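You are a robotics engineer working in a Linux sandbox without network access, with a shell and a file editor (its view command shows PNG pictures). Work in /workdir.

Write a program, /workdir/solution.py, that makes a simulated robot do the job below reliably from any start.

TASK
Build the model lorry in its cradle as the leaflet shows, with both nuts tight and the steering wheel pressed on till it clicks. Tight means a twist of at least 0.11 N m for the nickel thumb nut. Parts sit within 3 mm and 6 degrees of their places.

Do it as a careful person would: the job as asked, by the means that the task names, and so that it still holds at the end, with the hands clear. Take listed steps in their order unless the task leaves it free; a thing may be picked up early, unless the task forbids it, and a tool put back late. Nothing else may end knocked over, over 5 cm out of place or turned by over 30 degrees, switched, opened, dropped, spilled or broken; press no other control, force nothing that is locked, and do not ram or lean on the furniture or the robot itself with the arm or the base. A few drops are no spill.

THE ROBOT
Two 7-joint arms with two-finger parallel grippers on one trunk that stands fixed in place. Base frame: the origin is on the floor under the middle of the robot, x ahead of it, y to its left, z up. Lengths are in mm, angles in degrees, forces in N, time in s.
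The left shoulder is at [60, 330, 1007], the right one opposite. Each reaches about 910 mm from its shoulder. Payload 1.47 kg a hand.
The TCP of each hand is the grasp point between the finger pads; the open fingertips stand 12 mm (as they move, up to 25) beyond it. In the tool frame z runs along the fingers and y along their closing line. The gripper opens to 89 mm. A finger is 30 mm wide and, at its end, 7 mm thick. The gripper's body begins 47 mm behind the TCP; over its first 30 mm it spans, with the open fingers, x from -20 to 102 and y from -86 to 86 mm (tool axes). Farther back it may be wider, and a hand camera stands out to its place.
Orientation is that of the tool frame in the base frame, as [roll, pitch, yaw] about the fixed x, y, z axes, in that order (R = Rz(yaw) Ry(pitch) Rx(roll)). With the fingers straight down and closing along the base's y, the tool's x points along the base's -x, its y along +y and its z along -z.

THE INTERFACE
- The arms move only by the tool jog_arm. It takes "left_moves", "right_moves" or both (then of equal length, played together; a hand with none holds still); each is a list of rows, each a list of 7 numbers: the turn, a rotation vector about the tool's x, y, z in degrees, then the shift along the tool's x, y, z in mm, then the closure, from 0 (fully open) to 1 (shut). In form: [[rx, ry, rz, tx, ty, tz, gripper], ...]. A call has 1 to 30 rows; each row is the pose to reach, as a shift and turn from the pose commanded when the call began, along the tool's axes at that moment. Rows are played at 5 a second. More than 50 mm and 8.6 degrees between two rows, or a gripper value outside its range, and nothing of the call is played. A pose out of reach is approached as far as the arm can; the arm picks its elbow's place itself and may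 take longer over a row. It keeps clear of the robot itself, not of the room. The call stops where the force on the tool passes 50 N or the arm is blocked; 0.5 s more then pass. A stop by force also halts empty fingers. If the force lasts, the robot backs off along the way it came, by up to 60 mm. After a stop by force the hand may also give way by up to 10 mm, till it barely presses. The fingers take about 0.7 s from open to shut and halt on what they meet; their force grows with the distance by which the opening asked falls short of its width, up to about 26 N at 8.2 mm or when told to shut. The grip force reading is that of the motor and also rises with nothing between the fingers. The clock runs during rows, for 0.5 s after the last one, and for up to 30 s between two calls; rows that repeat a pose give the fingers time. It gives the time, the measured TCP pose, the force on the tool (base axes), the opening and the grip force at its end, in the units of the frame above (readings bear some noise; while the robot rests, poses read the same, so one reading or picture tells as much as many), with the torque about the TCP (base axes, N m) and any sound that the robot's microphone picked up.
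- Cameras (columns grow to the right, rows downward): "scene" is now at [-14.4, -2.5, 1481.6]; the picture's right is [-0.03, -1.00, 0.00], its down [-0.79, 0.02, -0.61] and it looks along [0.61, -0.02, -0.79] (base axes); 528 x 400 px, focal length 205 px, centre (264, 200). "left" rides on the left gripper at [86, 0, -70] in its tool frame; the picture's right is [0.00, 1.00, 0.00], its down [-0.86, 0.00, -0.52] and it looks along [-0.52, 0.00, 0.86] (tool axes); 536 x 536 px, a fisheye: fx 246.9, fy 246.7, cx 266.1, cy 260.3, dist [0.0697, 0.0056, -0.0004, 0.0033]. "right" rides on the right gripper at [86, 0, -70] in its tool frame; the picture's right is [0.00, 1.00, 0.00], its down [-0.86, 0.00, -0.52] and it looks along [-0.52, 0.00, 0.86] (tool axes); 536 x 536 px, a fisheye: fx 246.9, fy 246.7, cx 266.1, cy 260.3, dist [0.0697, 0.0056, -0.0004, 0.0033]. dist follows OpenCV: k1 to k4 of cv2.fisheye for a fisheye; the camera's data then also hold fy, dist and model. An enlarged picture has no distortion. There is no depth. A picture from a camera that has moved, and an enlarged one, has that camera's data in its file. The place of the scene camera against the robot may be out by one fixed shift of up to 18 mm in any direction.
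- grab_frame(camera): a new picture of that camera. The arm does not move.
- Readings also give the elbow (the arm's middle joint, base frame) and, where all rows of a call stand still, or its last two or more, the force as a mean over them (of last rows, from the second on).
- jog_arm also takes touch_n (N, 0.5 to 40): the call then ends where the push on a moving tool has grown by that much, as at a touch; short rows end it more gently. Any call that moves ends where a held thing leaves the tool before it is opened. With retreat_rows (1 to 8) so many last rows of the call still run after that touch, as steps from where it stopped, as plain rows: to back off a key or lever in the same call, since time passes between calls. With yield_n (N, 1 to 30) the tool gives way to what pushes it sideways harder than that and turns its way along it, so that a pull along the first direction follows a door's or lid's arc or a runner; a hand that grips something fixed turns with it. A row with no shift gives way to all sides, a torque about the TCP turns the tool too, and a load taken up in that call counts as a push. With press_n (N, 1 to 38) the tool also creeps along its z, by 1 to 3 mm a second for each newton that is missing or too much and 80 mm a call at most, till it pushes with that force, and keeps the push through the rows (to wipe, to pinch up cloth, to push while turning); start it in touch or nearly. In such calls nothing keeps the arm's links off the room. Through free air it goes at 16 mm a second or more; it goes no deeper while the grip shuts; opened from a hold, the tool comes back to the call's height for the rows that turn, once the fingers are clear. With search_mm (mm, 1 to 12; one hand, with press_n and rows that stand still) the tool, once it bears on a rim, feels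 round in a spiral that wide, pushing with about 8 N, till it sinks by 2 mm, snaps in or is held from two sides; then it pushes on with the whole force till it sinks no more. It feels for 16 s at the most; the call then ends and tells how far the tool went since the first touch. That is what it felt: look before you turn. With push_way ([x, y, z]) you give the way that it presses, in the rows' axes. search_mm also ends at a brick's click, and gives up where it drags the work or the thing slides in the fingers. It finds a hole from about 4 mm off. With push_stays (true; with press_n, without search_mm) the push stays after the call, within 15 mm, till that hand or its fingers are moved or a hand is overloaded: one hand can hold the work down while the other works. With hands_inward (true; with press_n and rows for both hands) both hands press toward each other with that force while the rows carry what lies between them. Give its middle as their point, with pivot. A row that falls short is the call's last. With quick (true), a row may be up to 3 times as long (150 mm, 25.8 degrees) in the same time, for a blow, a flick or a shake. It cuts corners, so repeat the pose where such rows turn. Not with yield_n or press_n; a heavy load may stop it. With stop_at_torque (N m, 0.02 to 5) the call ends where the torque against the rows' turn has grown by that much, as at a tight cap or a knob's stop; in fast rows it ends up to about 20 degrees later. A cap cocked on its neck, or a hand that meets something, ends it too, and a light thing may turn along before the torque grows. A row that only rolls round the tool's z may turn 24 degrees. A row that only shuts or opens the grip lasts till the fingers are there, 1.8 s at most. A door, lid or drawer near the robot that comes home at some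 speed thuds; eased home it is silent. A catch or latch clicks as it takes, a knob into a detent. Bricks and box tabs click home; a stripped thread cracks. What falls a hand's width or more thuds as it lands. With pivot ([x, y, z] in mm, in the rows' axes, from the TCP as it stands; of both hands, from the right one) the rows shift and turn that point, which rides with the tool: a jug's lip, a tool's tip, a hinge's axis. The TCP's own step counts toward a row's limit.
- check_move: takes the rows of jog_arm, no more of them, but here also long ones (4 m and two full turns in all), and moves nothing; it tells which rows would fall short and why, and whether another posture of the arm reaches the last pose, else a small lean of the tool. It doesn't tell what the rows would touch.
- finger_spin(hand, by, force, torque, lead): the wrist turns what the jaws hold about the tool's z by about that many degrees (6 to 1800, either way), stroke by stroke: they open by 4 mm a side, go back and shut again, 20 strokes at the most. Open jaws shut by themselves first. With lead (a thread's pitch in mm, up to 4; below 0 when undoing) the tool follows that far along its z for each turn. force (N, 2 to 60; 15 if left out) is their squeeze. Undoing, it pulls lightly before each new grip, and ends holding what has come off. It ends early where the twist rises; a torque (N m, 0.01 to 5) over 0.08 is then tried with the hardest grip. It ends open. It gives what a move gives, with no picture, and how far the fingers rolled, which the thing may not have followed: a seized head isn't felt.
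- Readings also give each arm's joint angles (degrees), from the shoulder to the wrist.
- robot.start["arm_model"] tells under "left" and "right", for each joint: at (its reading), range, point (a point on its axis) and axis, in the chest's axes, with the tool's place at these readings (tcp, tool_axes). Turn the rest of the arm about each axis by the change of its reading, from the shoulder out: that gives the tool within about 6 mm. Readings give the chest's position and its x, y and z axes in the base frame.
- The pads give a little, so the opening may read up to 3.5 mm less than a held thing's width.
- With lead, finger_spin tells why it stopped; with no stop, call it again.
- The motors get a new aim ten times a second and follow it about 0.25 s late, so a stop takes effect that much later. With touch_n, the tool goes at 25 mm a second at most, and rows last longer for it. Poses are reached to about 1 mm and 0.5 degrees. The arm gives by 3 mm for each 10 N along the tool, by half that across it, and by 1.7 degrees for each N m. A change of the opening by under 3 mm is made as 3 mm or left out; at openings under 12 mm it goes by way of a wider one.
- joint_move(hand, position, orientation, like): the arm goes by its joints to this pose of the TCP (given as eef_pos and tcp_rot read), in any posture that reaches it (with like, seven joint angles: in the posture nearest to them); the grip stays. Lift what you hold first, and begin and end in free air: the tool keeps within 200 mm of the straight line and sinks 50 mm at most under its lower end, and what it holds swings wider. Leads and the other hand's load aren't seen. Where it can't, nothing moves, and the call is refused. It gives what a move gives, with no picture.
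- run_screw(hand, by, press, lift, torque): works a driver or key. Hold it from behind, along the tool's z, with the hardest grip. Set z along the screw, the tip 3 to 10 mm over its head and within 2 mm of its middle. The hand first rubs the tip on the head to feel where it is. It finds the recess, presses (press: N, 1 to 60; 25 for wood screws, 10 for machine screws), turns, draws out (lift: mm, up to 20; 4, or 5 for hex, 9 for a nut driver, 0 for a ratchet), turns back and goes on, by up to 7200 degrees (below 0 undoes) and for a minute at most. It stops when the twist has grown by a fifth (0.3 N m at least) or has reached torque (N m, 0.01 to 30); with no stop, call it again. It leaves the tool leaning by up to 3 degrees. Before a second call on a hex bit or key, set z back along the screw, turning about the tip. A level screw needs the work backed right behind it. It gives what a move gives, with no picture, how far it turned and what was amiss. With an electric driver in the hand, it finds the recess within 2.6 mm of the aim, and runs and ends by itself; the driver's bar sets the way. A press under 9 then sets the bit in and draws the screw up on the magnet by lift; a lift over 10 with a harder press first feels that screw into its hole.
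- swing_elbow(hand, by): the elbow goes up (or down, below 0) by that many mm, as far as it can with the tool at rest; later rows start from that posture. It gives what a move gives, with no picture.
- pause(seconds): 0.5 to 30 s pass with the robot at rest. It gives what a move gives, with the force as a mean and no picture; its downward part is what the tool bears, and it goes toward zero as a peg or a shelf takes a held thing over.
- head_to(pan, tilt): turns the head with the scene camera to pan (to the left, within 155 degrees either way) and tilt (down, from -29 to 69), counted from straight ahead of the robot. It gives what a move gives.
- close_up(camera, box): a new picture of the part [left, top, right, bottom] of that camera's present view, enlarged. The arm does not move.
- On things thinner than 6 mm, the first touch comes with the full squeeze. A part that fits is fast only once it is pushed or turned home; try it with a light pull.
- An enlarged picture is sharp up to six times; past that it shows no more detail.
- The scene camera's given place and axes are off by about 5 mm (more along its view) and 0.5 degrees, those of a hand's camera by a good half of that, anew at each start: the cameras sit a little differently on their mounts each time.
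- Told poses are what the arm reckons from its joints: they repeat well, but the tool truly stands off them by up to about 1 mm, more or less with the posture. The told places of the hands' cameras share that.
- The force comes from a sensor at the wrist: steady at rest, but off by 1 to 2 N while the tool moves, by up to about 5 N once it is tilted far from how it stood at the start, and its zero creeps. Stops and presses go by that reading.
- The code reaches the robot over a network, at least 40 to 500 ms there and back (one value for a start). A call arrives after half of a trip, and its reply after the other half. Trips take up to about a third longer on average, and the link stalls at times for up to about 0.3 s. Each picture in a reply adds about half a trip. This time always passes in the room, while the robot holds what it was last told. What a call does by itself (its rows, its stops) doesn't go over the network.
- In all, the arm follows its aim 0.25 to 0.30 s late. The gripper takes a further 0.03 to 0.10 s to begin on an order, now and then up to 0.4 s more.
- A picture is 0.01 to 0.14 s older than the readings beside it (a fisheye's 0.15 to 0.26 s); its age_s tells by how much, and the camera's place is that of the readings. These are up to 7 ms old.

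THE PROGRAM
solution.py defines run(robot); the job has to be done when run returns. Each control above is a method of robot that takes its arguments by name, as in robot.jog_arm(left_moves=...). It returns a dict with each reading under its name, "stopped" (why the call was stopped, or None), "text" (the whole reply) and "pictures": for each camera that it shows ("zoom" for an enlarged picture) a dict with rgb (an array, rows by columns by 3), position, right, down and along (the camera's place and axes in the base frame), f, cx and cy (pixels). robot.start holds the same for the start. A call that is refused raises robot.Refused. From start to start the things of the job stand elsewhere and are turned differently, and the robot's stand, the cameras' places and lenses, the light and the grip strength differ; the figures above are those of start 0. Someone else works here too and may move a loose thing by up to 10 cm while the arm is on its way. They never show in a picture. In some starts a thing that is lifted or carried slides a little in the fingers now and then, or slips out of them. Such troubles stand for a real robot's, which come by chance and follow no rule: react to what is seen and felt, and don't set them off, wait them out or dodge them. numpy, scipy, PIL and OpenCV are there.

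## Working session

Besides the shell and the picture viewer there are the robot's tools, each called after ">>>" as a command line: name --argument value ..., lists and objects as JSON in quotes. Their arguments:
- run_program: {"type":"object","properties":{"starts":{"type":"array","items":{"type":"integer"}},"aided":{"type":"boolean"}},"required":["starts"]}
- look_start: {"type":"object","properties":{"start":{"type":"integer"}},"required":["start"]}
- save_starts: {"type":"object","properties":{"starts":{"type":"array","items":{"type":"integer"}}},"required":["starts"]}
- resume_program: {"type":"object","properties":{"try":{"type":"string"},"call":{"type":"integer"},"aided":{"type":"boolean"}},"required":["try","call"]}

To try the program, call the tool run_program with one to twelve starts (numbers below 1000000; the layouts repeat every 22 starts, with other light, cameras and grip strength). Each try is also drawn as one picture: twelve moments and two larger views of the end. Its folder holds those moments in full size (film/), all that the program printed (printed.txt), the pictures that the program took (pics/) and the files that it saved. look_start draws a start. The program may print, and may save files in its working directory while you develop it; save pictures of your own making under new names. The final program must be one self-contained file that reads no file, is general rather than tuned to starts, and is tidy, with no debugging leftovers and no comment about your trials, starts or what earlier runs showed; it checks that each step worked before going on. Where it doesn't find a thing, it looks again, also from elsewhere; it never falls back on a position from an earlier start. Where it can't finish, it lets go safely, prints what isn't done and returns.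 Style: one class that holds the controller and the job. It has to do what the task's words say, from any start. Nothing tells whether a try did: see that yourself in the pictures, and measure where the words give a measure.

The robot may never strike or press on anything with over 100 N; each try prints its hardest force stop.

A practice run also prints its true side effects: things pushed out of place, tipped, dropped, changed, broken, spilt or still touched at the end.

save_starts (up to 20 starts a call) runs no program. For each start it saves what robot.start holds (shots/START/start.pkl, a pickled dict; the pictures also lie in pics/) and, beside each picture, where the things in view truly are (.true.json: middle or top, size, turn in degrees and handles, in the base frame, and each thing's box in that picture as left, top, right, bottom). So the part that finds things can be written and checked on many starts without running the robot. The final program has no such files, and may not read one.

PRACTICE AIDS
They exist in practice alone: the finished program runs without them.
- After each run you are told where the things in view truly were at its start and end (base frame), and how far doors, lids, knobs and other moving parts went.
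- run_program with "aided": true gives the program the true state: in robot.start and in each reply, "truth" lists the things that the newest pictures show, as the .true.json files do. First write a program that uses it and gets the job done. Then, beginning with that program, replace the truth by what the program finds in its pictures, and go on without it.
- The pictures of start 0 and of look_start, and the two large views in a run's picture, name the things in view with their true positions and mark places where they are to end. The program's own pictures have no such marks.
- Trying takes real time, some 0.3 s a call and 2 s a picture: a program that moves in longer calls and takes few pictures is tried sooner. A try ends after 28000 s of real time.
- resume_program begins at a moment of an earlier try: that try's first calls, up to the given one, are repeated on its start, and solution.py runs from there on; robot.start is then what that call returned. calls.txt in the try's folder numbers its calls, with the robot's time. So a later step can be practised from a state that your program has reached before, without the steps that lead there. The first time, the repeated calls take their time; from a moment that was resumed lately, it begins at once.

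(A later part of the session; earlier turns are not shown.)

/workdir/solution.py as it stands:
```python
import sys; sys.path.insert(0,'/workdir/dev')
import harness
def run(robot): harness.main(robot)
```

```bash
cd /workdir && cat src/5_class.py src/6_survey.py
```

```text
def view_of(picture):
    T = flat(*picture["position"])
    T[:3, :3] = Rotation.from_matrix(np.array([picture[name] for name in ("right", "down", "along")]).T).as_matrix()
    return SimpleNamespace(rgb=picture["rgb"], pose=T, fx=picture["f"], fy=picture.get("fy", picture["f"]),
                           cx=picture["cx"], cy=picture["cy"], dist=picture.get("dist"), screens=[])


# ---------------------------------------------------------------- the controller and the job

SEEN = 0.33  # the least score of a close fit that counts as seeing a thing
FIRM_TWIST, TEST_TWIST = 0.24, 0.15  # N m: the most that a nut is turned with, and what it must then resist


class Setback(Exception):
    """Something did not go as it should; the text says what."""


class LorryBuilder:
    def __init__(self, robot):
        self.robot = robot
        self.readings = dict(robot.start)
        self.offset = {hand: np.zeros(3) for hand in HANDS}
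        self.shoulder = {hand: np.add(robot.start["chest position"], robot.start["arm_model"][hand]["point"][0])
                         for hand in HANDS}
        self.lens = {hand: view_of(robot.start["pictures"][hand]) for hand in HANDS}
        self.mount_error = {hand: np.eye(4) for hand in HANDS}
        self.opening = {hand: FULL_OPENING for hand in HANDS}
        self.busy_hand = None
        self.held = None
        self.cradle = None
        self.things = []
        self.last_seen = None
        self.false_leads = []
        self.others = self.free_top = np.zeros((0, 3))

    # ------------------------------------------------------------ talking to the robot

    def call(self, name, **arguments):
        try:
            reply = getattr(self.robot, name)(**arguments)
        except self.robot.Refused as refusal:
            raise Setback("%s was refused (%s)" % (name, refusal))
        self.readings.update({"heard": "", **reply})
        return reply

    def tool(self, hand):
        T = flat(*self.readings[hand + "_eef_pos"] + self.offset[hand])
        T[:3, :3] = Rotation.from_euler("xyz", self.readings[hand + "_tcp_rot"], degrees=True).as_matrix()
        return T

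    def width(self, hand):
        return self.readings[hand + "_gripper_width"]

    def play(self, hand, poses, opening=None, **options):
        """Go through the poses, in the arm's steps of 1 mm and half a degree; tells whether it got to the last."""
        if opening is not None:
            self.opening[hand] = opening
        closure = float(np.clip(1 - self.opening[hand] / FULL_OPENING, 0, 1))
        for first in range(0, len(poses), 30):
            now = self.tool(hand)
            steps = [(np.round(2 * turn_of(T @ inverse(now))) / 2, np.round(T[:3, 3] - now[:3, 3])) for T in poses[first:first + 30]]
            rows = [[*np.ravel(step @ now[:3, :3]).tolist(), closure] for step in steps]
            reply = self.call("jog_arm", **{hand + "_moves": rows}, **options)
            if reply["stopped"] or any("out of reach" in key for key in reply):
                return False
        return True

    def follow(self, hand, stations, opening=None, step=45.0, **options):
        """Go from station to station in straight lines."""
        stations = [self.tool(hand), *stations]
        poses = [T for start, end in zip(stations, stations[1:]) for T in between(start, end, step)]
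        return self.play(hand, poses + poses[-1:], opening, **options)

    def set_jaws(self, hand, opening):
        self.play(hand, [self.tool(hand)] * 2, opening)

    def picture(self, hand, point=None, size=None):
        """A picture by the hand's camera: all of it, or `size` mm across round a point."""
        if point is None:
            view = view_of(self.call("grab_frame", camera=hand)["pictures"][hand])
        else:
            lens = SimpleNamespace(**{**vars(self.lens[hand]), "pose": self.tool(hand) @ CAMERA_MOUNT})
            half = np.arctan2(size / 2, np.linalg.norm(point - lens.pose[:3, 3])) * lens.fx
            middle = np.clip(project(lens, [point])[0], half + 45, np.array(lens.rgb.shape[1::-1]) - half - 45)
            corners = [int(round(value)) for value in (*(middle - half), *(middle + half))]
            view = view_of(self.call("close_up", camera=hand, box=corners)["pictures"]["zoom"])
        view.tool = view.pose @ inverse(CAMERA_MOUNT)
        self.offset[hand] = view.tool[:3, 3] - self.readings[hand + "_eef_pos"]
        view.pose = view.pose @ self.mount_error[hand]
        view.screens = [(hand_screen(self.width(hand)), view.tool)]
        return view

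    # ------------------------------------------------------------ moving about

    @property
    def level(self):
        return self.cradle.pose[2, 3]

    def bearing(self, hand, point):
        return heading(point - self.shoulder[hand])

    def cloud(self, without=None):
        """Points on all known things but one."""
        return np.vstack([moved(thing.pose, thing.kind.shape.cloud) for thing in self.things if thing is not without])

    def within_reach(self, hand, tool):
        """The pose, drawn towards or pushed away from the shoulder as far as the arm needs."""
        outward = flat(yaw=self.bearing(hand, tool[:3, 3]))[:3, 0]
        while stretch_of(self.shoulder[hand], tool) > 642 and (tool[:3, 3] - self.shoulder[hand]) @ outward > 300:
            tool = flat(*-3 * outward) @ tool
        while (tool[:3, 3] - 247 * tool[:3, 2] - self.shoulder[hand]) @ outward < 200:
            tool = flat(*3 * outward) @ tool
        return tool

    def sweep(self, hand, start, end):
        """Poses from start to end that keep the wrist away from the end of its roll."""
        roll = self.readings[hand + "_joint angles"][6] * (1 if hand == "left" else -1)
        first, last = angles_of(start), angles_of(end)
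        roll += self.bearing(hand, start[:3, 3])
        first[0] = roll + wrap(first[0] - roll)
        last[0] = self.bearing(hand, end[:3, 3]) + wrap(last[0] - self.bearing(hand, end[:3, 3]))
        shift = end[:3, 3] - start[:3, 3]
        count = int(max(np.linalg.norm(shift) / 42, np.linalg.norm(last - first) / 7.5)) + 1
        return [tool_pose(start[:3, 3] + shift * s, *(first + (last - first) * s)) for s in np.linspace(0, 1, count + 1)]

    def bulk(self, hand, opening):
        """The boxes of the hand and of what it holds."""
        if self.held is None:
            return hand_boxes(*sorted((self.width(hand), opening)))
        corners = moved(inverse(self.held.grip), self.held.kind.shape.corners)
        (x0, y0, z0), (x1, y1, z1) = corners.min(0), corners.max(0)
        return np.vstack([hand_boxes(self.width(hand), self.width(hand)), (x0, x1, 0, max(-y0, y1), z0, z1)])

    def raised_clear(self, hand, tool):
        """The pose, raised till the hand and its load are clear of all things."""
        boxes, cloud = self.bulk(hand, self.opening[hand]), self.cloud(self.held)
        while clearance(self.within_reach(hand, tool), boxes, cloud) < 13:
            tool = flat(z=4) @ tool
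        return self.within_reach(hand, tool)

    def travel(self, hand, goal, opening=None, descend=True):
        """Go up, across over the things and round whatever is tall, and down to the goal (or stay above it)."""
        if self.busy_hand not in (None, hand):
            self.park(self.busy_hand)
        self.busy_hand = hand
        boxes = self.bulk(hand, self.opening[hand] if opening is None else opening)
        way, cloud = self.sweep(hand, self.tool(hand), goal), thinned(self.cloud(self.held), np.full(3, 1e4))
        height = min(way[0][2, 3], goal[2, 3])
        while True:
            raised = [self.within_reach(hand, flat(z=max(height - T[2, 3], 0)) @ T) for T in way]
            if all(clearance(T, boxes, cloud) > 12 and lowest_of(T, boxes) > self.level + 12 for T in raised):
                break
            height += 6
        pulls = np.zeros(len(raised))
        aways = [0.4 * UP - flat(yaw=self.bearing(hand, T[:3, 3]))[:3, 0] for T in raised]
        for i in range(1, len(raised) - 1):
            while clearance(flat(*pulls[i] * aways[i]) @ raised[i], boxes, self.others) < 15 and pulls[i] < 300:
                pulls[i] += 10
        pulls[1:-1] = np.maximum(pulls[1:-1], np.maximum(pulls[2:], pulls[:-2]) - 15)
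        stations = [flat(*pull * away) @ T for pull, away, T in zip(pulls, aways, raised)]
        straight_up = [flat(z=min(raised[0][2, 3] - way[0][2, 3], 45)) @ way[0]]
        straight_down = [flat(z=min(raised[-1][2, 3] - goal[2, 3], 45)) @ goal]
        if not self.follow(hand, straight_up) or not self.follow(hand, stations + straight_down + [goal] * descend, opening):
            raise Setback("the %s arm was stopped on its way" % hand)

    def park(self, hand):
        bearing = 20 if hand == "left" else -60
        place = self.shoulder[hand] + flat(yaw=bearing)[:3, 0] * 300
        self.travel(hand, tool_pose((*place[:2], self.level + 360), bearing))
        self.busy_hand = None

    # ------------------------------------------------------------ getting to know the place

    def nearest_hand(self, point):
        return min(HANDS, key=lambda hand: np.linalg.norm(point - self.shoulder[hand]))

    def find_cradle(self):
        views = list(self.lens.values())
        height = min(self.tool(hand)[2, 3] for hand in HANDS)
        for turn in (0, 30, -25):
            if turn:
                for hand in HANDS:
                    bearing = heading(np.array([500, 0]) - self.shoulder[hand][:2]) + turn
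                    place = self.shoulder[hand] + flat(yaw=bearing)[:3, 0] * 350
                    self.follow(hand, self.sweep(hand, self.tool(hand), tool_pose((*place[:2], height + 70), bearing, 25)))
                views = [self.picture(hand) for hand in HANDS]
            T, score = self.fit_cradle(spot_cradle(views, height), views)
            LOG('cradle', T[:3, 3], yaw_of(T), score)
            if score > 0.2:
                self.cradle = make_thing(CRADLE, T)
                self.things = [self.cradle]
                return
        raise Setback("the cradle was not found")

    def fit_cradle(self, guess, views):
        """The cradle's pose and score, trying it both ways round."""
        fits = []
        for way in (guess, guess @ flat(yaw=180)):
            T, _ = search(CRADLE.shape, way, views, (10, 10, 10, 0, 0, 4), pitch=2)
            fits.append(refine(CRADLE.shape, T, views, (5, 5, 5, 0, 0, 3), grain=0.5))
        return max(fits, key=lambda fit: fit[1])

    def overlook(self, hand, point, height=350):
        """Put the hand's camera high over a point of the table."""
        bearing = self.bearing(hand, point)
        place = np.r_[point[:2], self.level + height] - 65 * flat(yaw=bearing)[:3, 0]
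        self.travel(hand, self.within_reach(hand, tool_pose(place, bearing, 15)))

    def tiles(self):
        """Points of the table from above which the whole work place is seen."""
        frame = self.cradle.pose @ flat(yaw=180 * (self.cradle.pose[:2, 1] @ self.cradle.pose[:2, 3] > 0))
        return moved(frame, [(245, 70, 10), (245, -210, 10), (-15, -150, 10), (-15, 80, 10), (-275, -130, 10), (-275, 100, 10)])

    def survey(self):
        """Look over the table, calibrate both cameras and list what there is."""
        for hand in HANDS:
            self.follow(hand, [flat(z=max(self.level + 360 - self.tool(hand)[2, 3], 0)) @ self.tool(hand)])
            self.park(hand)
        first = self.nearest_hand(self.cradle.pose[:3, 3])
        order = sorted(HANDS, key=lambda hand: hand == first)
        views = []
        for hand in order:
            for point in self.tiles():
                if self.nearest_hand(point) == hand:
                    self.overlook(hand, point)
                    views += [(hand, self.picture(hand)), (hand, self.picture(hand, point, 400))]
        pictures = [view for _, view in views]
        self.cradle.pose, _ = self.fit_cradle(self.cradle.pose, pictures[1::2])
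        self.others, _ = lay_of_the_table(pictures, self.things, self.cradle.pose[:3, 3])
        for hand in reversed(order):
            self.calibrate(hand)
        for hand, view in views:
            view.pose = view.pose @ self.mount_error[hand]
        self.take_stock(pictures[1::2], LOOSE)
        self.others, self.free_top = lay_of_the_table(pictures, self.things, self.cradle.pose[:3, 3])
        KEEP('survey', (views, self.cradle.pose))

    def calibrate(self, hand):
        """Find how the hand's camera really sits, from the cradle seen from four sides and one touch on it."""
        middle = moved(self.cradle.pose, (0, 0, 10))
        bearing, corners, fits = self.bearing(hand, middle), box(-108, 108, -52, 52, 0, 10), []
        for roll, height, back in ((-125, 110, 60), (-40, 160, -20), (40, 110, 70), (125, 160, 0)):
            yaw = bearing + roll
            self.travel(hand, self.within_reach(hand, tool_pose(middle + height * UP - back * flat(yaw=yaw)[:3, 0], yaw)))
            view = self.picture(hand, middle, 260)
            T, _ = search(CRADLE.shape, self.cradle.pose, [view], (12, 12, 10, 0, 0, 2), pitch=1.5)
            for grain in (0.5, 0.25, 0.15):
                T, score = refine(CRADLE.shape, T, [view], (3, 3, 3, 1, 1, 1), grain=grain)
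            SHOW('cal', view, [(CRADLE.shape, T)], score)
            if score > 0.25:
                fits.append((view.pose, moved(inverse(view.pose) @ T, corners)))
        if len(fits) < 3:
            raise Setback("the %s camera does not show the cradle well enough" % hand)
        level, above = self.level, tool_pose(middle + 42 * UP, bearing + 90)
        if stretch_of(self.shoulder[hand], above) < 640:
            self.travel(hand, flat(z=60) @ above, 0)
            if not self.follow(hand, [above], touch_n=3) or self.follow(hand, [flat(z=-35) @ above], step=1.5, touch_n=2):
                raise Setback("the cradle is not at the height where it was seen")
            level = self.tool(hand)[2, 3] - tip_of(0) - 10
            self.follow(hand, [flat(z=60) @ above], FULL_OPENING)

        def misfit(x):
            error, cradle = pose(x[:3], x[3:6]), flat(x[6], x[7], level, x[8])
            return np.r_[np.ravel([moved(camera @ error, seen) - moved(cradle, corners) for camera, seen in fits]),
                         x[:6] / (20, 20, 20, 3, 3, 3)]

        x = least_squares(misfit, np.r_[np.zeros(6), middle[:2], yaw_of(self.cradle.pose)], loss="cauchy", f_scale=0.7).x
        LOG('cal', hand, x.round(2), level, 'rms', misfit(x)[:-6].reshape(-1, 3).std(0).round(2))
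        self.mount_error[hand] = pose(x[:3], x[3:6])
        if hand == self.nearest_hand(middle):
            self.cradle.pose = flat(x[6], x[7], level, x[8])

    def of_kind(self, *kinds):
        return [thing for thing in self.things if thing.kind in kinds]

    def missing(self, kind):
        return kind.count - len(self.of_kind(kind))

    def take_stock(self, views, kinds):
        """Add what the views show of the kinds and is not listed yet."""
        found = [thing for view in views for thing in sightings(view, kinds, self.level)]
        for thing, lead in itertools.product(found, self.false_leads):
            thing.score -= 0.08 * (lead.kind is thing.kind and gap_between(lead.pose, thing.pose)[0] < 15)
        for thing in sorted(found, key=lambda thing: -thing.score):
            if thing.score > 0.38 and self.missing(thing.kind) and all(overlap(thing, other) < 0.3 for other in self.things):
                self.things.append(thing)
                LOG('found', thing.kind.name, thing.pose[:3, 3], round(yaw_of(thing.pose), 1), round(thing.score, 2))
                if thing.kind is HOLDER:
                    self.list_boards(thing, views)

    def list_boards(self, holder, views):
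        """Find which way round the holder stands, and which of its slots are full."""
        def score(kind, T):
            return sum(refine(kind.shape, T, [view], (1.5, 1.5, 1.5, 0, 0, 1), grain=0.4)[1] for view in views)

        ways = []
        for way in holder.pose @ HOLDER.alike:
            slots = [make_thing(kind, way @ flat(0, y, 4), score(kind, way @ flat(0, y, 4))) for kind, y in BOARDS_IN_HOLDER]
            slots.sort(key=lambda board: -board.score)
            ways.append([board for kind in BOARDS for board in [b for b in slots if b.kind is kind][:self.missing(kind)]])
        LOG('holder ways', [[round(b.score, 2) for b in boards] for boards in ways])
        self.things += max(ways, key=lambda boards: sum(board.score for board in boards))

    def forget(self, thing):
        """Strike a thing that is not where it was thought to be off the list."""
        self.last_seen = thing.pose[:3, 3]
        self.false_leads.append(thing)
        self.things = [other for other in self.things if other is not thing]

    def look_for(self, kind):
        """Search for a missing thing: where it was last seen, then all over the table."""
        if kind in BOARDS:
            self.things = [thing for thing in self.things if thing.seat is not None or thing.kind not in (HOLDER, *BOARDS)]
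        start = self.cradle.pose[:3, 3] if self.last_seen is None else np.r_[self.last_seen[:2], self.level]
        for point in [start, *sorted(self.tiles(), key=lambda tile: np.linalg.norm(tile - start))]:
            hand = self.nearest_hand(point)
            self.overlook(hand, point, 300)
            self.take_stock([self.picture(hand, point, 360)], [HOLDER if kind in BOARDS else kind])
            if not self.missing(kind):
                return
        if all(thing.seat is not None for thing in self.of_kind(kind)):
            raise Setback("a %s was not found" % kind.name)
```

```bash
cd /workdir && cat src/7_job.py; cat dev/harness.py dev/build.py dev/wrap.sh
```

```text
    # ------------------------------------------------------------ planning

    def plan(self, thing, goals, start=None):
        """The best hand and hold to bring a thing from where it is (or from start) to one of the goals, or None."""
        kind, start = thing.kind, thing.pose if start is None else start
        if kind.holds is None:
            kind.holds = [(yaw, width, *holds_of(kind, yaw, width)) for yaw, width in kind.widths]
        around = np.vstack([self.cloud(thing), self.others])
        sources, targets = start @ kind.alike, combined(np.array(goals), kind.alike)
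        clouds = [thinned(around[around[:, 2] > T[2, 3] - 8], T[:3, 3]) for T in (start, np.mean(goals, axis=0))]
        best, own = None, thinned(kind.shape.cloud, kind.middle)
        for hand, (_, width, grips, costs) in itertools.product(HANDS, kind.holds):
            usable = np.logical_and(*(((poses[:, 2, :3] @ grips[:, :3, 2].T) < -0.2).any(0) for poses in (sources, targets)))
            grips, costs = grips[usable], costs[usable] + 0.5 * (hand != self.busy_hand)
            boxes, wide = hand_boxes(width, opening_for(width)), hand_boxes(opening_for(width), opening_for(width))
            ends = [poses @ grips[:, None] for poses in (sources, targets)]
            rooms = [np.minimum(3 * (lowest_of(tools, boxes) - self.level) - 1.5, 20) for tools in ends]
            strains = [np.where(room > 1.4, strain_of(self.shoulder[hand], tools), np.inf) for tools, room in zip(ends, rooms)]
            strains[0] += abs(wrap(heading(ends[0][..., :3, 0]) - heading(self.tool(hand)[:3, 0]))) / 300
            bounds = costs + strains[0].min(1) + strains[1].min(1)
            for batch in np.array_split(np.argsort(bounds), len(bounds) // 500 + 1):
                limit = 30 if best is None else best.cost - 0.05
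                if not (bounds[batch] < limit).any():
                    break
                sides = [(tools[batch], strain[batch], room[batch], boxes, cloud)
                         for tools, strain, room, cloud in zip(ends, strains, rooms, clouds)]
                sides.append((grips[batch, None], 0, np.full((len(batch), 1), 3.5), wide, own))
                found = cheapest(costs[batch], sides, limit)
                if found is not None:
                    cost, hold, (source, target, _) = found
                    grip, (goal, turn) = grips[batch[hold]], divmod(target, len(kind.alike))
                    best = SimpleNamespace(
                        thing=thing, cost=cost, hand=hand, width=width, grip=grip, source=sources[source], goals=goals, goal=goal,
                        turn=kind.alike[turn], room=clearance(sources[source] @ grip, boxes, clouds[0]))
        LOG('plan', kind.name, best and (best.hand, 'c%.1f w%d' % (best.cost, best.width), 'tip', moved(best.grip, (0, 0, tip_of(best.width))), angles_of(best.grip), 'goal %d room %.1f' % (best.goal, best.room)))
        return best

    def free_spots(self, thing, near):
        """Places of the table with room for the thing, the handiest first."""
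        radius = np.linalg.norm(thing.kind.shape.corners[:, :2], axis=1).max()
        room = cKDTree(np.vstack([self.cloud(thing), self.others])[:, :2]).query(self.free_top[:, :2])[0] - radius
        reach = np.linalg.norm(self.free_top[:, :2] - self.shoulder[self.nearest_hand(near)][:2], axis=1)
        costs = np.linalg.norm(self.free_top - near, axis=1) + abs(reach - 500) - 4 * np.minimum(room, 55)
        spots = []
        for spot in self.free_top[np.argsort(costs)][room[np.argsort(costs)] > 15]:
            if len(spots) < 10 and all(np.linalg.norm(spot - other) > 70 for other in spots):
                spots.append(spot)
        return spots

    def plan_stopover(self, thing, goals):
        """A plan to stand the thing on a free spot from which another hold takes it to one of the goals, or None."""
        for spot in self.free_spots(thing, (thing.pose[:3, 3] + goals[0][:3, 3]) / 2):
            stands = [flat(*spot, yaw) for yaw in np.arange(0, thing.kind.period, 45)]
            onward = [self.plan(thing, goals, T) for T in stands]
            least = min((plan.cost for plan in onward if plan), default=0)
            stands = [T for T, plan in zip(stands, onward) if plan and plan.cost < least + 2]
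            plan = self.plan(thing, stands) if stands else None
            if plan is not None:
                return plan
        return None

    # ------------------------------------------------------------ looking closely

    def screens(self, near, *without):
        """The things round a pose that may hide what is being fitted."""
        return [(thing.kind.shape, thing.pose) for thing in self.things
                if not any(thing is other for other in (self.held, *without)) and gap_between(thing.pose, near)[0] < 180]

    def portrait(self, hand, thing):
        return self.picture(hand, moved(thing.pose, thing.kind.middle), min(thing.kind.size + 35, 190))

    def refit(self, thing, view, reach, turn=6):
        """Correct the place and heading of a thing; gives the fit's score."""
        shape, screens = thing.kind.shape, self.screens(thing.pose, thing)
        turn *= thing.kind.period > 90
        fits = []
        for way in HALF_TURN if thing.kind.period == 360 else (0,):
            T, _ = search(shape, thing.pose @ flat(yaw=way), [view], (reach, reach, 1, 0, 0, turn), screens, 0.3 + reach / 12)
            T, _ = refine(shape, T, [view], (2, 2, 0.5, 0, 0, turn / 2), screens, 0.3)
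            fits.append(refine(shape, T, [view], (1, 1, 0.3, 0, 0, turn / 4), screens, 0.15))
        T, score = max(fits, key=lambda fit: fit[1])
        SHOW('refit ' + thing.kind.name, view, [(shape, T)], [f[1] for f in fits], T[:3, 3] - thing.pose[:3, 3], wrap(yaw_of(T) - yaw_of(thing.pose)))
        if score > SEEN:
            thing.pose = T
        return score

    def look_in_hand(self, hand, view=None, doubt=False):
        """Correct where the held thing sits in the fingers, in case it has slid; tells whether it is seen there."""
        thing = self.held
        thing.pose = self.tool(hand) @ inverse(thing.grip)
        if view is None or thing.kind.size < 35:
            view = self.portrait(hand, thing)
        close, shape, before = seen_from(view, view.tool), thing.kind.shape, inverse(thing.grip)

        def fit(reaches, play):
            T = before
            for reach in reaches:
                T, _ = search(shape, T, [close], reach, pitch=0.2 + reach[0] / 12)
            for grain in (0.2, 0.12):
                T, score = refine(shape, T, [close], (max(play, 0.5), 0.3, play, 0.05, play, 0.05), grain=grain)
            return T, score

        T, score = fit([], 0.25)
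        other, other_score = fit([(9, 0, 9, 0, 14, 0), (3, 0, 3, 0, 6, 0)], 2)
        slid = other_score > score + (0.02 if doubt else 0.1) and apparent_gap(shape, before, other, close) > 0.9
        LOG('   apparent', round(apparent_gap(shape, before, other, close), 2), 'SLID' * int(slid))
        SHOW('hand ' + thing.kind.name, close, [(shape, other if slid else T)], [score, other_score], ((other if slid else T) - before)[:3, 3], turn_of((other if slid else T) @ thing.grip))
        if slid:
            T, score = other, other_score
        if score > 0.25:
            thing.grip, thing.pose = inverse(T), view.tool @ T
        return score > 0.25

    def guides_of(self, step):
        return [thing for kind in step.guides for thing in self.of_kind(kind) if thing.done or kind is CRADLE]

    def seat_pose(self, step, seat):
        return self.guides_of(step)[0].pose @ seat

    def look_at_lorry(self, step, views):
        """Correct the pose of the step's guides and of all that is built on them."""
        guides = self.guides_of(step)
        frame = guides[0].pose
        shape = merged([(thing.kind.shape, inverse(frame) @ thing.pose) for thing in guides])
        screens = self.screens(frame, *guides)
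        T, _ = search(shape, frame, views, (3, 3, 1, 0, 0, 2), screens)
        T, _ = refine(shape, T, views, (1.5, 1.5, 1, 0, 0, 1), screens, 0.2)
        T, score = refine(shape, T, views, (1, 1, 0.5, 0.1, 0.1, 0.5), screens, 0.12)
        SHOW('lorry', views[-1], [(shape, T)], score, (T - frame)[:3, 3], turn_of(T @ inverse(frame)), screens=screens)
        if score > 0.25:
            shift = flat(*T[:3, 3], yaw_of(T)) @ inverse(frame)
            for thing in self.things:
                if thing is guides[0] or (thing.seat is not None and RANK[thing.kind.name] > RANK.get(guides[0].kind.name, -1)):
                    thing.pose = shift @ thing.pose

    def check_seated(self, step, thing, seat, hand, height=0.0):
        """Look whether a thing sits on its seat, at most that height over it; where not, it counts as loose again."""
        shape, view = thing.kind.shape, self.picture(hand, moved(thing.pose, thing.kind.middle), 150)
        self.look_at_lorry(step, [view])
        if thing.kind.size < 35:
            view = self.portrait(hand, thing)
        goal, screens = self.seat_pose(step, seat), self.screens(thing.pose, thing)
        fits = []
        for guess in (goal, thing.pose, flat(z=3) @ goal, flat(z=6) @ goal):
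            T, _ = refine(shape, guess, [view], (1.5, 1.5, 1.5, 1.5, 1.5, 1.5), screens, 0.3)
            fits.append(refine(shape, T, [view], (1, 1, 1, 1, 1, 1), screens, 0.15))
        T, score = max(fits[0], *((T, score - 0.03) for T, score in fits[1:]), key=lambda fit: fit[1])
        error = min(inverse(goal) @ T @ thing.kind.alike, key=lambda offset: np.linalg.norm(turn_of(offset)))
        shifts = moved(error, shape.corners) - shape.corners
        aside, rise = np.linalg.norm(shifts[:, :2].mean(0)), shifts[:, 2].max()
        SHOW('placed ' + thing.kind.name, view, [(shape, T)], [f[1] for f in fits], error[:3, 3], turn_of(error), aside, rise, screens=screens)
        thing.pose, thing.seat = T, None
        if score < SEEN:
            self.forget(thing)
            raise Setback("the %s is not seen on its seat" % thing.kind.name)
        if aside > 2.2 or rise > height + 1.8:
            raise Setback("the %s does not sit right" % thing.kind.name)
        thing.pose, thing.seat = flat(*T[:2, 3], goal[2, 3], yaw_of(T)), seat

    # ------------------------------------------------------------ picking and placing

    def pick(self, plan):
        """Look at the plan's thing from close by and take it; gives the plan as it was carried out."""
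        thing = plan.thing
        for _ in range(3):
            hand, aim = plan.hand, plan.source @ plan.grip
            top = moved(thing.pose, thing.kind.shape.corners)[:, 2].max()
            lift = top + 8 - lowest_of(aim, hand_boxes(plan.width, plan.width))
            above, wide = flat(z=min(lift, 45)) @ aim, min(max(plan.width + 24, 50), FULL_OPENING)
            edge_on = plan.width < 3
            aside = 45 * edge_on * aim[:3, 1] * np.sign(aim[:3, 1] @ (self.shoulder[hand] - aim[:3, 3])) * (1, 1, 0)
            self.travel(hand, self.raised_clear(hand, flat(*aside) @ above) if edge_on else above, wide, descend=False)
            if self.refit(thing, self.portrait(hand, thing), 6) < SEEN:
                self.forget(thing)
                raise Setback("the %s is not where it was" % thing.kind.name)
            plan = self.plan(thing, plan.goals)
            if plan is None:
                raise Setback("no hold suits the " + thing.kind.name)
            if plan.hand == hand and np.less(gap_between(aim, plan.source @ plan.grip), (25, 25)).all():
                break
        else:
            raise Setback("no hold was settled on for the " + thing.kind.name)
        aim = plan.source @ plan.grip
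        opening = min(opening_for(plan.width) + np.clip(plan.room - 3, 0, 6), FULL_OPENING)
        self.travel(hand, flat(z=min(lift, 45)) @ aim, opening)
        if not self.follow(hand, [flat(z=6) @ aim], touch_n=3) or not self.follow(hand, [aim], step=3, touch_n=3):
            raise Setback("the fingers met something beside the " + thing.kind.name)
        self.set_jaws(hand, 0)
        if not -4 < self.width(hand) - plan.width < 2.5:
            self.set_jaws(hand, opening)
            raise Setback("the fingers missed the " + thing.kind.name)
        shift = (inverse(self.tool(hand)) @ plan.source - inverse(plan.grip))[:3, 3]
        LOG('grasp', shift, turn_of(inverse(self.tool(hand)) @ plan.source @ plan.grip), self.width(hand))
        thing.grip, self.held = plan.grip @ flat(-shift[0], 0, -shift[2]), thing
        if thing.home is None:
            thing.home = plan.source
        return plan

    def load(self, hand):
        """The upward force and the tilting torque on a hand at rest."""
        return np.r_[self.readings[hand + "_force"][2], self.readings[hand + "_ft_torque"][:2]]

    def descend(self, hand, height, unloaded):
        """Go straight down to a height, easing past light catches; gives the way that is left and the push there."""
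        push = 0
        for turn in range(24):
            tool = self.tool(hand)
            if tool[2, 3] < height + 0.6:
                break
            if turn % 4 == 0:
                self.follow(hand, [flat(z=height - tool[2, 3]) @ tool], step=1, touch_n=2)
                continue
            self.play(hand, [flat(z=-1) @ tool] * 3)
            push, *torque = self.load(hand) - unloaded
            LOG('step', round(self.tool(hand)[2, 3] - height, 1), round(push, 1), np.round(torque, 2))
            if push > 3 or np.linalg.norm(torque) > 0.13:
                break
        return self.tool(hand)[2, 3] - height, push

    def lower(self, hand, goal):
        """Feel the way down to a pose, trying a step to each side where it catches; gives the way that is left."""
        unloaded, offset = self.load(hand), (goal - self.tool(hand))[:2, 3]
        sides = sorted(itertools.product(range(-2, 3), repeat=2), key=lambda side: np.linalg.norm(side - offset))
        here, tried, least = (0, 0), [], np.inf
        for _ in range(16):
            left, push = self.descend(hand, goal[2, 3], unloaded)
            if left < least - 0.7:
                least, tried = left, []
            tried.append(here)
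            untried = [side for side in sides[:4 if least < 2 else 7] if side not in tried]
            if left < 0.9 or not untried:
                break
            self.play(hand, [flat(*np.subtract(untried[0], here), 1 + max(push, 0) / 2.5) @ self.tool(hand)] * 2)
            here = untried[0]
            LOG('side', here, round(left, 1))
        return left

    def release(self, hand, width, clear):
        """Open the jaws a little and draw the hand up."""
        thing, self.held = self.held, None
        thing.pose = self.tool(hand) @ inverse(thing.grip)
        self.set_jaws(hand, opening_for(width))
        self.follow(hand, [flat(z=clear) @ self.tool(hand)])

    def set_down(self, hand, place):
        """Stand the held thing at a place on the table."""
        thing = self.held
        self.travel(hand, flat(z=15) @ place @ thing.grip)
        self.look_in_hand(hand)
        self.follow(hand, [flat(z=12) @ place @ thing.grip])
        self.lower(hand, place @ thing.grip)
        self.release(hand, self.width(hand), 30)
        thing.pose = thing.home = place

    def insert(self, step, plan, seat, doubt):
        """Bring the held thing over its seat by sight and lower it there; gives the way that is left."""
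        hand, thing = plan.hand, self.held

        def aim(height):
            return flat(z=height) @ self.seat_pose(step, seat) @ plan.turn @ thing.grip

        def look():
            views.append(self.picture(hand, moved(flat(z=step.entry / 2) @ self.seat_pose(step, seat), thing.kind.middle), 160))
            if not self.look_in_hand(hand, views[-1], doubt=doubt):
                raise Setback("the %s is not seen in the fingers" % thing.kind.name)
            views[-1].screens.append((thing.kind.shape, thing.pose))
            self.look_at_lorry(step, views)
            LOG('error', (aim(0) - views[-1].tool)[:2, 3], turn_of(aim(0) @ inverse(views[-1].tool)))

        views = []
        back = -45 * flat(yaw=yaw_of(aim(0)))[:3, 0]
        self.travel(hand, self.raised_clear(hand, flat(*back) @ aim(step.entry + 5)))
        look()
        self.travel(hand, aim(step.entry + 5))
        for _ in range(3):
            look()
            self.follow(hand, [aim(step.entry + 3)])
            if np.less(gap_between(aim(step.entry + 4), views[-1].tool), (3.5, 2)).all():
                break
        if abs(aim(0) - self.tool(hand))[:2, 3].max() > 0.6:
            self.follow(hand, [aim(step.entry + 3)])
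        LOG('hover', (aim(0) - self.tool(hand))[:2, 3], turn_of(aim(0) @ inverse(self.tool(hand))))
        CHECK(locals())
        left = self.lower(hand, aim(step.rest + 0.3))
        LOG('down', round(left, 1), (self.tool(hand) - aim(0))[:3, 3])
        return left

    def place(self, step, plan, seat):
        hand, thing = plan.hand, self.held
        for attempt in range(3):
            if self.insert(step, plan, seat, attempt > 0) < 2:
                break
            self.follow(hand, [flat(z=step.entry + 5) @ self.tool(hand)])
        else:
            raise Setback("the %s does not go onto its seat" % thing.kind.name)
        if thing.kind is STEERING_WHEEL:
            self.press_on(hand)
        self.release(hand, plan.width, step.entry + 15)
        self.check_seated(step, thing, seat, hand, step.rest)
        thing.done = thing.kind is not NUT

    # ------------------------------------------------------------ fastening

    def press_on(self, hand):
        """Press the held steering wheel down till it clicks."""
        down = (-UP @ self.tool(hand)[:3, :3]).tolist()
        for force in (20, 27, 34):
            self.play(hand, [self.tool(hand)] * 10, press_n=force, push_way=down)
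            LOG('press', force, self.readings.get("heard"))
            if "snap" in self.readings.get("heard", ""):
                return
        raise Setback("the steering wheel does not click")

    def roll(self, hand, angle, opening, step=22.0, sink=0, **options):
        """Set the jaws, then turn the hand about its own axis; tells whether it went all the way."""
        self.opening[hand] = opening
        rows = [[0, 0, float(turn), 0, 0, sink * (turn != 0), 1 - opening / FULL_OPENING]
                for turn in np.linspace(0, angle, int(abs(angle) / step) + 2).tolist()]
        return not self.call("jog_arm", **{hand + "_moves": rows}, **options)["stopped"]

    def screw_down(self, step, nut):
        """Run a nut that stands on its stud down stroke by stroke, and turn it on till it resists a test twist."""
        hand = min(HANDS, key=lambda hand: stretch_of(self.shoulder[hand], tool_pose(nut.pose[:3, 3], 0)))
        sense = 1 if hand == "right" else -1

        def aim(height, yaw):
            return tool_pose(self.seat_pose(step, nut.seat)[:3, 3] + (tip_of(20) + height) * UP, yaw)

        def stroke(angle, height, **options):
            self.roll(hand, -140 - sense * self.readings[hand + "_joint angles"][6], 25)
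            self.follow(hand, [aim(floor + height, yaw_of(self.tool(hand)))])
            return self.roll(hand, angle, 0, **options)

        yaw = self.bearing(hand, nut.pose[:3, 3]) + 130
        self.travel(hand, aim(27, yaw), 26)
        self.look_at_lorry(step, [self.picture(hand, nut.pose[:3, 3], 150)])
        self.follow(hand, [aim(22, yaw)])
        if not self.follow(hand, [aim(3, yaw)], step=3, touch_n=3):
            raise Setback("the fingers met something beside a nut")
        self.follow(hand, [aim(-2, yaw)], step=1, touch_n=2)
        floor, tight = (self.tool(hand) - aim(0, yaw))[2, 3], False
        LOG('floor', floor)
        self.follow(hand, [aim(floor + 2, yaw)])
        for _ in range(14):
            if not stroke(280, 2, sink=1, stop_at_torque=0.06):
                stroke(60, 1, step=3, stop_at_torque=FIRM_TWIST)
                tight = not stroke(45, 1, step=3, stop_at_torque=TEST_TWIST)
            if tight or self.width(hand) < 15:
                break
        self.set_jaws(hand, 25)
        self.follow(hand, [flat(z=25) @ self.tool(hand)])
        self.check_seated(step, nut, nut.seat, hand, 0 if tight else step.rest)
        nut.done = tight

    # ------------------------------------------------------------ the job

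    def advance(self, step):
        """Do the next thing that a step of the leaflet needs."""
        for thing in self.of_kind(step.kind):
            if thing.seat is not None and not thing.done:
                return self.screw_down(step, thing)
        if self.missing(step.kind):
            self.look_for(step.kind)
        seats = [seat for seat in step.seats if not any(seat is thing.seat for thing in self.things)]
        goals = [self.seat_pose(step, seat) for seat in seats]
        loose = [thing for thing in self.of_kind(step.kind) if thing.seat is None]
        plans = list(filter(None, (self.plan(thing, goals) for thing in loose)))
        if plans:
            plan = self.pick(min(plans, key=lambda plan: plan.cost))
            return self.place(step, plan, seats[plan.goal])
        plan = self.plan_stopover(loose[0], goals)
        if plan is None:
            raise Setback("no hold suits the " + step.kind.name)
        plan = self.pick(plan)
        return self.set_down(plan.hand, plan.goals[plan.goal] @ plan.turn)

    def recover(self):
        """After a setback: put back what is still held, and get the hand up."""
        hand, thing = self.busy_hand, self.held
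        if thing is not None and self.width(hand) > 1.0:
            self.set_down(hand, thing.home)
        elif thing is not None:
            thing.pose, self.held = self.tool(hand) @ inverse(thing.grip), None
            self.forget(thing)
        if hand is not None:
            self.follow(hand, [self.within_reach(hand, flat(z=40) @ self.tool(hand))])

    def undone(self, step):
        return len(step.seats) - sum(thing.done for thing in self.of_kind(step.kind))

    def carry_out(self, step):
        for _ in range(3 * len(step.seats) + 5):
            if not self.undone(step):
                return
            CHECK()
            try:
                self.advance(step)
            except Setback as setback:
                print("Setback: %s." % setback)
                LOG('SETBACK', setback)
                self.recover()
        if self.undone(step):
            raise Setback("the %s could not be fitted" % step.kind.name)

    def build(self):
        self.find_cradle()
        self.survey()
        for step in LEAFLET:
            self.carry_out(step)

    def withdraw(self):
        """Let go of what is held, and take the hands away."""
        try:
            self.recover()
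            if self.busy_hand is not None:
                self.park(self.busy_hand)
        except Setback as setback:
            print("The hands could not be cleared: %s." % setback)

    def run(self):
        try:
            self.build()
        except Setback as setback:
            print("Giving up: %s." % setback)
        self.withdraw()
        left = ["%d x %s" % (self.undone(step), step.kind.name) for step in LEAFLET if self.undone(step)]
        print("Not done: %s." % ", ".join(left) if left else "The lorry is built.")
        LOG('FINISHED', left)


def run(robot):
    LorryBuilder(robot).run()
import os,sys,glob,types,time,pickle,numpy as np
sys.path.insert(0,'/workdir/dev')
np.set_printoptions(suppress=True,linewidth=250,precision=2)
def load():
    src=''.join(open(f).read() for f in sorted(glob.glob('/workdir/src/*.py')))
    m=types.ModuleType('job'); import linecache; linecache.cache['job.py']=(len(src),None,src.splitlines(True),'job.py')
    exec(compile(src,'job.py','exec'),m.__dict__); return m
class Spy:
    b=None
    def __init__(s,r):
        s.r=r; s.start=r.start; s.Refused=r.Refused; s.out=open('log.txt','w',buffering=1); s.n=0; s.t0=time.time()
    def log(s,*a): print(*a,file=s.out)
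    def __getattr__(s,name):
        def f(**k):
            t=time.time(); s.n+=1
            try: r=getattr(s.r,name)(**k)
            except Exception as e: s.log(s.n,name,'REFUSED',e); raise
            h=k.get('hand') or k.get('camera') or ('left' if 'left_moves' in k else 'right' if 'right_moves' in k else getattr(s,'h','right')); s.h=h; s.last=r
            opt={a:b for a,b in k.items() if 'moves' not in a and a not in('hand','camera','position','orientation','like')}
            if h+'_eef_pos' in r:
                extra={a:b for a,b in r.items() if not a.startswith(('left_','right_','chest','head','stopped in')) and 'joints allow' not in a and a not in('t','text','stopped','pictures','truth')}
                s.log(s.n,'%.0f/%.0f'%(time.time()-s.t0,r['t']),name[:5],h[0],len(k.get(h+'_moves',[])),opt or '',r[h+'_eef_pos'],r[h+'_tcp_rot'],'w',r[h+'_gripper_width'],'F',r[h+'_force'],np.round(r[h+'_joint angles']).astype(int).tolist(),(r['stopped'] or '')[:70],extra or '')
            if getattr(s,'b',None) is not None and s.b.held is not None and r.get('pictures') and r.get('truth'):
                Ti=np.linalg.inv(s.b.tool(h)); c=[(Ti@np.r_[t['centre'],1],t) for t in r['truth'] if s.b.held.kind.name in t['name'] and 'centre' in t]
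                if c: p,t=min(c,key=lambda x:np.linalg.norm(x[0])); s.log('   truth in hand',p[:3],'tilt',t.get('tilt'))
            elif name=='check_move': s.log(s.n,'check',r['text'][:200])
            if 'left the tool' in (r.get('stopped') or '') and os.path.exists('/workdir/dev/ABORT'): print('SLIP',s.b.held and s.b.held.kind.name,s.n); s.r.pause(seconds=1); raise RuntimeError('slip')
            return r
        return f
def hooks(J,spy):
    import cv2,os
    J.LOG=spy.log; os.makedirs('dbg',exist_ok=True)
    def SHOW(tag,view,items,*info,screens=()):
        im=view.rgb.copy()
        for sh,T in items:
            for u in J.visible_edges(sh,T,view,screens,500).pixels: cv2.circle(im,tuple(np.round(u*8).astype(int)),6,(255,0,255),-1,cv2.LINE_AA,3)
        cv2.putText(im,f'{spy.n} {tag}',(4,18),0,.6,(255,255,0),1,cv2.LINE_AA)
        cv2.imwrite(f'dbg/{spy.n:03d}_{tag.replace(" ","_")}.jpg',im[...,::-1]); spy.log('  ',tag,*[np.round(x,2) for x in info]); pickle.dump((view,[T for _,T in items]),open(f'dbg/{spy.n:03d}_{tag.replace(" ","_")}.pkl','wb')) if tag[:5]!='lorry' else 0
    J.SHOW=SHOW
    J.KEEP=lambda name,x: pickle.dump(x,open(name+'.pkl','wb'))
def named(J):
    d={k:v for k,v in vars(J).items() if k.isupper() and isinstance(v,types.SimpleNamespace)}
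    for i,st in enumerate(J.LEAFLET):
        d['step%d'%i]=st
        for j,x in enumerate(st.seats): d['seat%d_%d'%(i,j)]=x
    return d
def save(J,obj,f):
    ids={id(v):k for k,v in named(J).items()}
    class P(pickle.Pickler):
        def persistent_id(s,o): return ids.get(id(o))
    P(open(f,'wb')).dump(obj)
def restore(J,f):
    d=named(J)
    class U(pickle.Unpickler):
        def persistent_load(s,k): return d[k]
    return U(open(f,'rb')).load()
def main(robot,run=None,call=0,then=None):
    import traceback
    J=load(); spy=Spy(robot); hooks(J,spy); extra=None
    if run:
        st,extra=restore(J,glob.glob('/workdir/runs/%s*/state_%03d.pkl'%(run,call))[0])
        b=J.LorryBuilder.__new__(J.LorryBuilder); vars(b).update(st); b.robot=spy; spy.n=call
        b.find_cradle=lambda:None; first=[1]; survey=b.survey
        b.survey=lambda: first.pop() if first else survey()
    else: b=J.LorryBuilder(spy)
    def CHECK(loc={}):
        save(J,({k:v for k,v in vars(b).items() if k!='robot' and not callable(v)},{k:v for k,v in loc.items() if k in('step','plan','seat')}),'state_%03d.pkl'%spy.n)
    J.CHECK=CHECK; spy.b=b
    try: then(J,b,types.SimpleNamespace(**extra)) if then else b.run()
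    except Exception as e: spy.log(traceback.format_exc()); print('EXC',repr(e)[:200])
import glob,re,sys,ast
src=''.join(open(f).read() for f in sorted(glob.glob('/workdir/src/*.py')))
src=''.join(l for l in src.splitlines(True) if not re.match(r'\s*(LOG|SHOW|KEEP|CHECK)\(',l))
head='''"""Builds the model lorry in its cradle, in the order of the leaflet.

The hands' cameras survey the table, and solid models of the kit's parts are fitted to the edges in their pictures.
Each part is taken with a hold planned for both ends of its way, looked at in the fingers, brought over its seat by
sight, lowered by touch and looked at again once it is let go. The nuts are run down and tested with a twist, and the
steering wheel is pressed till it clicks. Lengths are in mm, angles in degrees, poses are 4x4 matrices.
"""
'''
src=head+src; ast.parse(src)
open(sys.argv[1] if len(sys.argv)>1 else '/workdir/solution.py','w').write(src); print(len(src.splitlines()),'lines')
#!/bin/bash
# usage: wrap.sh [RUN CALL]
if [ -n "$1" ]; then A=",'$1',$2"; fi
printf "import sys; sys.path.insert(0,'/workdir/dev')\nimport harness\ndef run(robot): harness.main(robot$A)\n" > /workdir/solution.py
```

```bash
cd /workdir && cat /tmp/a.py; ls runs | tail -8; cat dev/show.py dev/lg.py dev/sum.py dev/dbg.py
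```

```text
import sys,pickle,cv2; sys.path.insert(0,'/workdir/dev')
import harness,numpy as np
from show import mont
J=harness.load()
views,cr=pickle.load(open('/workdir/runs/036_start16/survey.pkl','rb'))
ims=[]
for h,v in views[1::2]:
    t,bare=J.tints_of(v); px=J.project(v,[(342,120,759),(341,265,759)])
    if ((px>0)&(px<500)).all(1).any():
        c=cv2.inRange(t,*J.COLOURS['black']); o=v.rgb.copy(); o[bare]=(0,255,0); o[c>0]=(255,0,0); ims+=[v.rgb,o]
        dark=(t[...,2]<-0.5); print(h,np.percentile(t[dark],[5,25,50,75,95],axis=0).round(2).tolist(),np.median(v.rgb[bare],axis=0))
mont(ims[:4],4,scale=0.75)
035_start7
035_start9
036_start1
036_start16
036_start2
036_start20
036_start5
036_start6
import sys,pickle,numpy as np,cv2,re
from PIL import Image
def mont(ims,cols,out='/workdir/m1.png',scale=1):
    h=max(i.shape[0] for i in ims); w=max(i.shape[1] for i in ims); rows=-(-len(ims)//cols)
    W=np.zeros((rows*h,cols*w,3),np.uint8)
    for k,i in enumerate(ims): W[k//cols*h:k//cols*h+i.shape[0],k%cols*w:k%cols*w+i.shape[1]]=i
    if scale!=1: W=cv2.resize(W,None,fx=scale,fy=scale,interpolation=cv2.INTER_AREA if scale<1 else cv2.INTER_CUBIC)
    Image.fromarray(W).save(out)
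def lab(im,t):
    im=np.ascontiguousarray(im).copy(); cv2.putText(im,str(t),(4,18),0,.6,(255,255,0),1,cv2.LINE_AA); return im
if __name__=='__main__':
    L=pickle.load(open(sys.argv[1]+'/log.pkl','rb'))
    ims=[lab(l['pic']['rgb'],l['tag']) for l in L if re.search(sys.argv[2],l['tag'])]
    mont(ims,int(sys.argv[3]) if len(sys.argv)>3 else 3,sys.argv[5] if len(sys.argv)>5 else '/workdir/m1.png',float(sys.argv[4]) if len(sys.argv)>4 else 1)
import sys,glob,re
run=glob.glob('/workdir/runs/%s*'%sys.argv[1])[0]; a=sys.argv[2:]
pat=a[0] if a and not a[0].isdigit() else None
lo,hi=(int(a[0]),int(a[1])) if a and not pat else (0,1e9); n=0
for l in open(run+'/log.txt'):
    m=re.match(r'(\d+) \d+/\d+ ',l)
    if m: n=int(m[1])
    l=re.sub(r'np\.(float|int)64|array','',l.rstrip()); l=re.sub(r' +',' ',l).replace('[ ','[').replace(' ]',']')
    if pat:
        if re.search(pat,l): print('' if m else n,l[:260])
    elif lo<=n<=hi and (a or not m): print(l[:260])
import sys,glob,re
for run in sorted(glob.glob('/workdir/runs/%s*'%sys.argv[1])):
    L=open(run+'/log.txt').read().splitlines(); out=[]; n=0; sides=0; kind=''
    for l in L:
        m=re.match(r'(\d+) \d+/\d+ ',l)
        if m:
            n=int(m[1])
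            if 'left the tool' in l: out.append('%d SLIP %s'%(n,kind))
            if 'out of reach' in l: out.append('%d REACH '%n+l.split('arm can')[1][4:90])
            continue
        l=re.sub(r' +',' ',l).strip()
        if l.startswith('plan'): kind=re.match(r"plan ([a-z ]+)",l)[1].strip()
        if l.startswith('plan') and l.endswith('None'): out.append('%d noplan %s'%(n,kind)) if not out or 'noplan' not in out[-1] else 0
        if l.startswith('side ('): sides+=1
        if l.startswith('down'):
            if sides>2 or float(l.split()[1])>1.2: out.append('%d %s sides %d left %s'%(n,kind,sides,l.split()[1]))
            sides=0
        if 'SLID' in l: out.append('%d slid %s %s'%(n,kind,l.split()[1]))
        if l.startswith('SETBACK'): out.append('%d %s'%(n,l))
        if l.startswith('press') and 'snap' not in l: out.append('%d %s'%(n,l))
        if l.startswith(('lorry','refit','placed')):
            sc=max(map(float,re.findall(r'\d\.\d+',re.match(r'[a-z ]+(\[[^\]]*\]|\S+)',l)[1])))
            if sc<0.45: out.append('%d low %s %s %.2f'%(n,l[:6],kind,sc))
    print(run.split('/')[-1],n,'calls |','; '.join(out)[:int(sys.argv[2]) if len(sys.argv)>2 else 900],'|',L[-1][:60])
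import sys,glob,re,cv2,numpy as np
sys.path.insert(0,'/workdir/dev')
from show import mont
run=glob.glob('/workdir/runs/%s*'%sys.argv[1])[0]
fs=[f for f in sorted(glob.glob(run+'/dbg/*.jpg')) if re.search(sys.argv[2],f.split('/')[-1])]
print([f.split('/')[-1][:-4] for f in fs])
cols=int(sys.argv[3]) if len(sys.argv)>3 else 3
mont([cv2.imread(f)[...,::-1] for f in fs],cols,scale=float(sys.argv[4]) if len(sys.argv)>4 else 1)
```

View /workdir/m1.png

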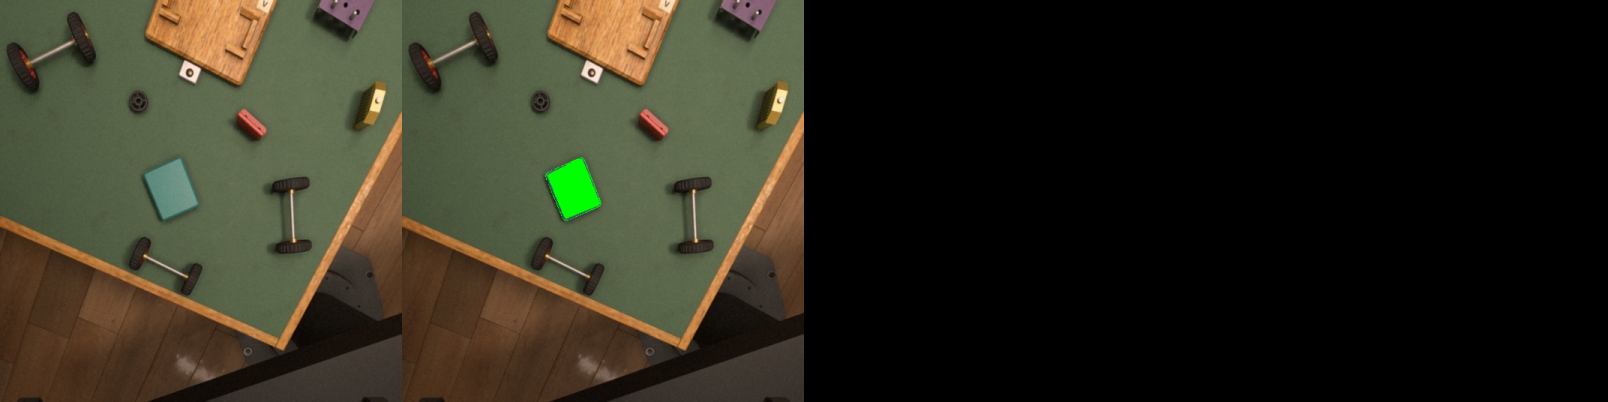

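>>> save_starts --starts '[1000,1001,1002,1003,1004,1005,1006,1007,1008,1009,1010,1011,1012,1013,1014,1015,1016,1017,1018,1019]'

```text
shots/1000: start.pkl, pics/000_scene.true.json, pics/000_right.true.json, pics/000_left.true.json
shots/1001: start.pkl, pics/000_scene.true.json, pics/000_right.true.json, pics/000_left.true.json
shots/1002: start.pkl, pics/000_scene.true.json, pics/000_right.true.json, pics/000_left.true.json
shots/1003: start.pkl, pics/000_scene.true.json, pics/000_right.true.json, pics/000_left.true.json
shots/1004: start.pkl, pics/000_scene.true.json, pics/000_right.true.json, pics/000_left.true.json
shots/1005: start.pkl, pics/000_scene.true.json, pics/000_right.true.json, pics/000_left.true.json
shots/1006: start.pkl, pics/000_scene.true.json, pics/000_right.true.json, pics/000_left.true.json
shots/1007: start.pkl, pics/000_scene.true.json, pics/000_right.true.json, pics/000_left.true.json
shots/1008: start.pkl, pics/000_scene.true.json, pics/000_right.true.json, pics/000_left.true.json
shots/1009: start.pkl, pics/000_scene.true.json, pics/000_right.true.json, pics/000_left.true.json
shots/1010: start.pkl, pics/000_scene.true.json, pics/000_right.true.json, pics/000_left.true.json
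shots/1011: start.pkl, pics/000_scene.true.json, pics/000_right.true.json, pics/000_left.true.json
shots/1012: start.pkl, pics/000_scene.true.json, pics/000_right.true.json, pics/000_left.true.json
shots/1013: start.pkl, pics/000_scene.true.json, pics/000_right.true.json, pics/000_left.true.json
shots/1014: start.pkl, pics/000_scene.true.json, pics/000_right.true.json, pics/000_left.true.json
shots/1015: start.pkl, pics/000_scene.true.json, pics/000_right.true.json, pics/000_left.true.json
shots/1016: start.pkl, pics/000_scene.true.json, pics/000_right.true.json, pics/000_left.true.json
shots/1017: start.pkl, pics/000_scene.true.json, pics/000_right.true.json, pics/000_left.true.json
shots/1018: start.pkl, pics/000_scene.true.json, pics/000_right.true.json, pics/000_left.true.json
shots/1019: start.pkl, pics/000_scene.true.json, pics/000_right.true.json, pics/000_left.true.json
```

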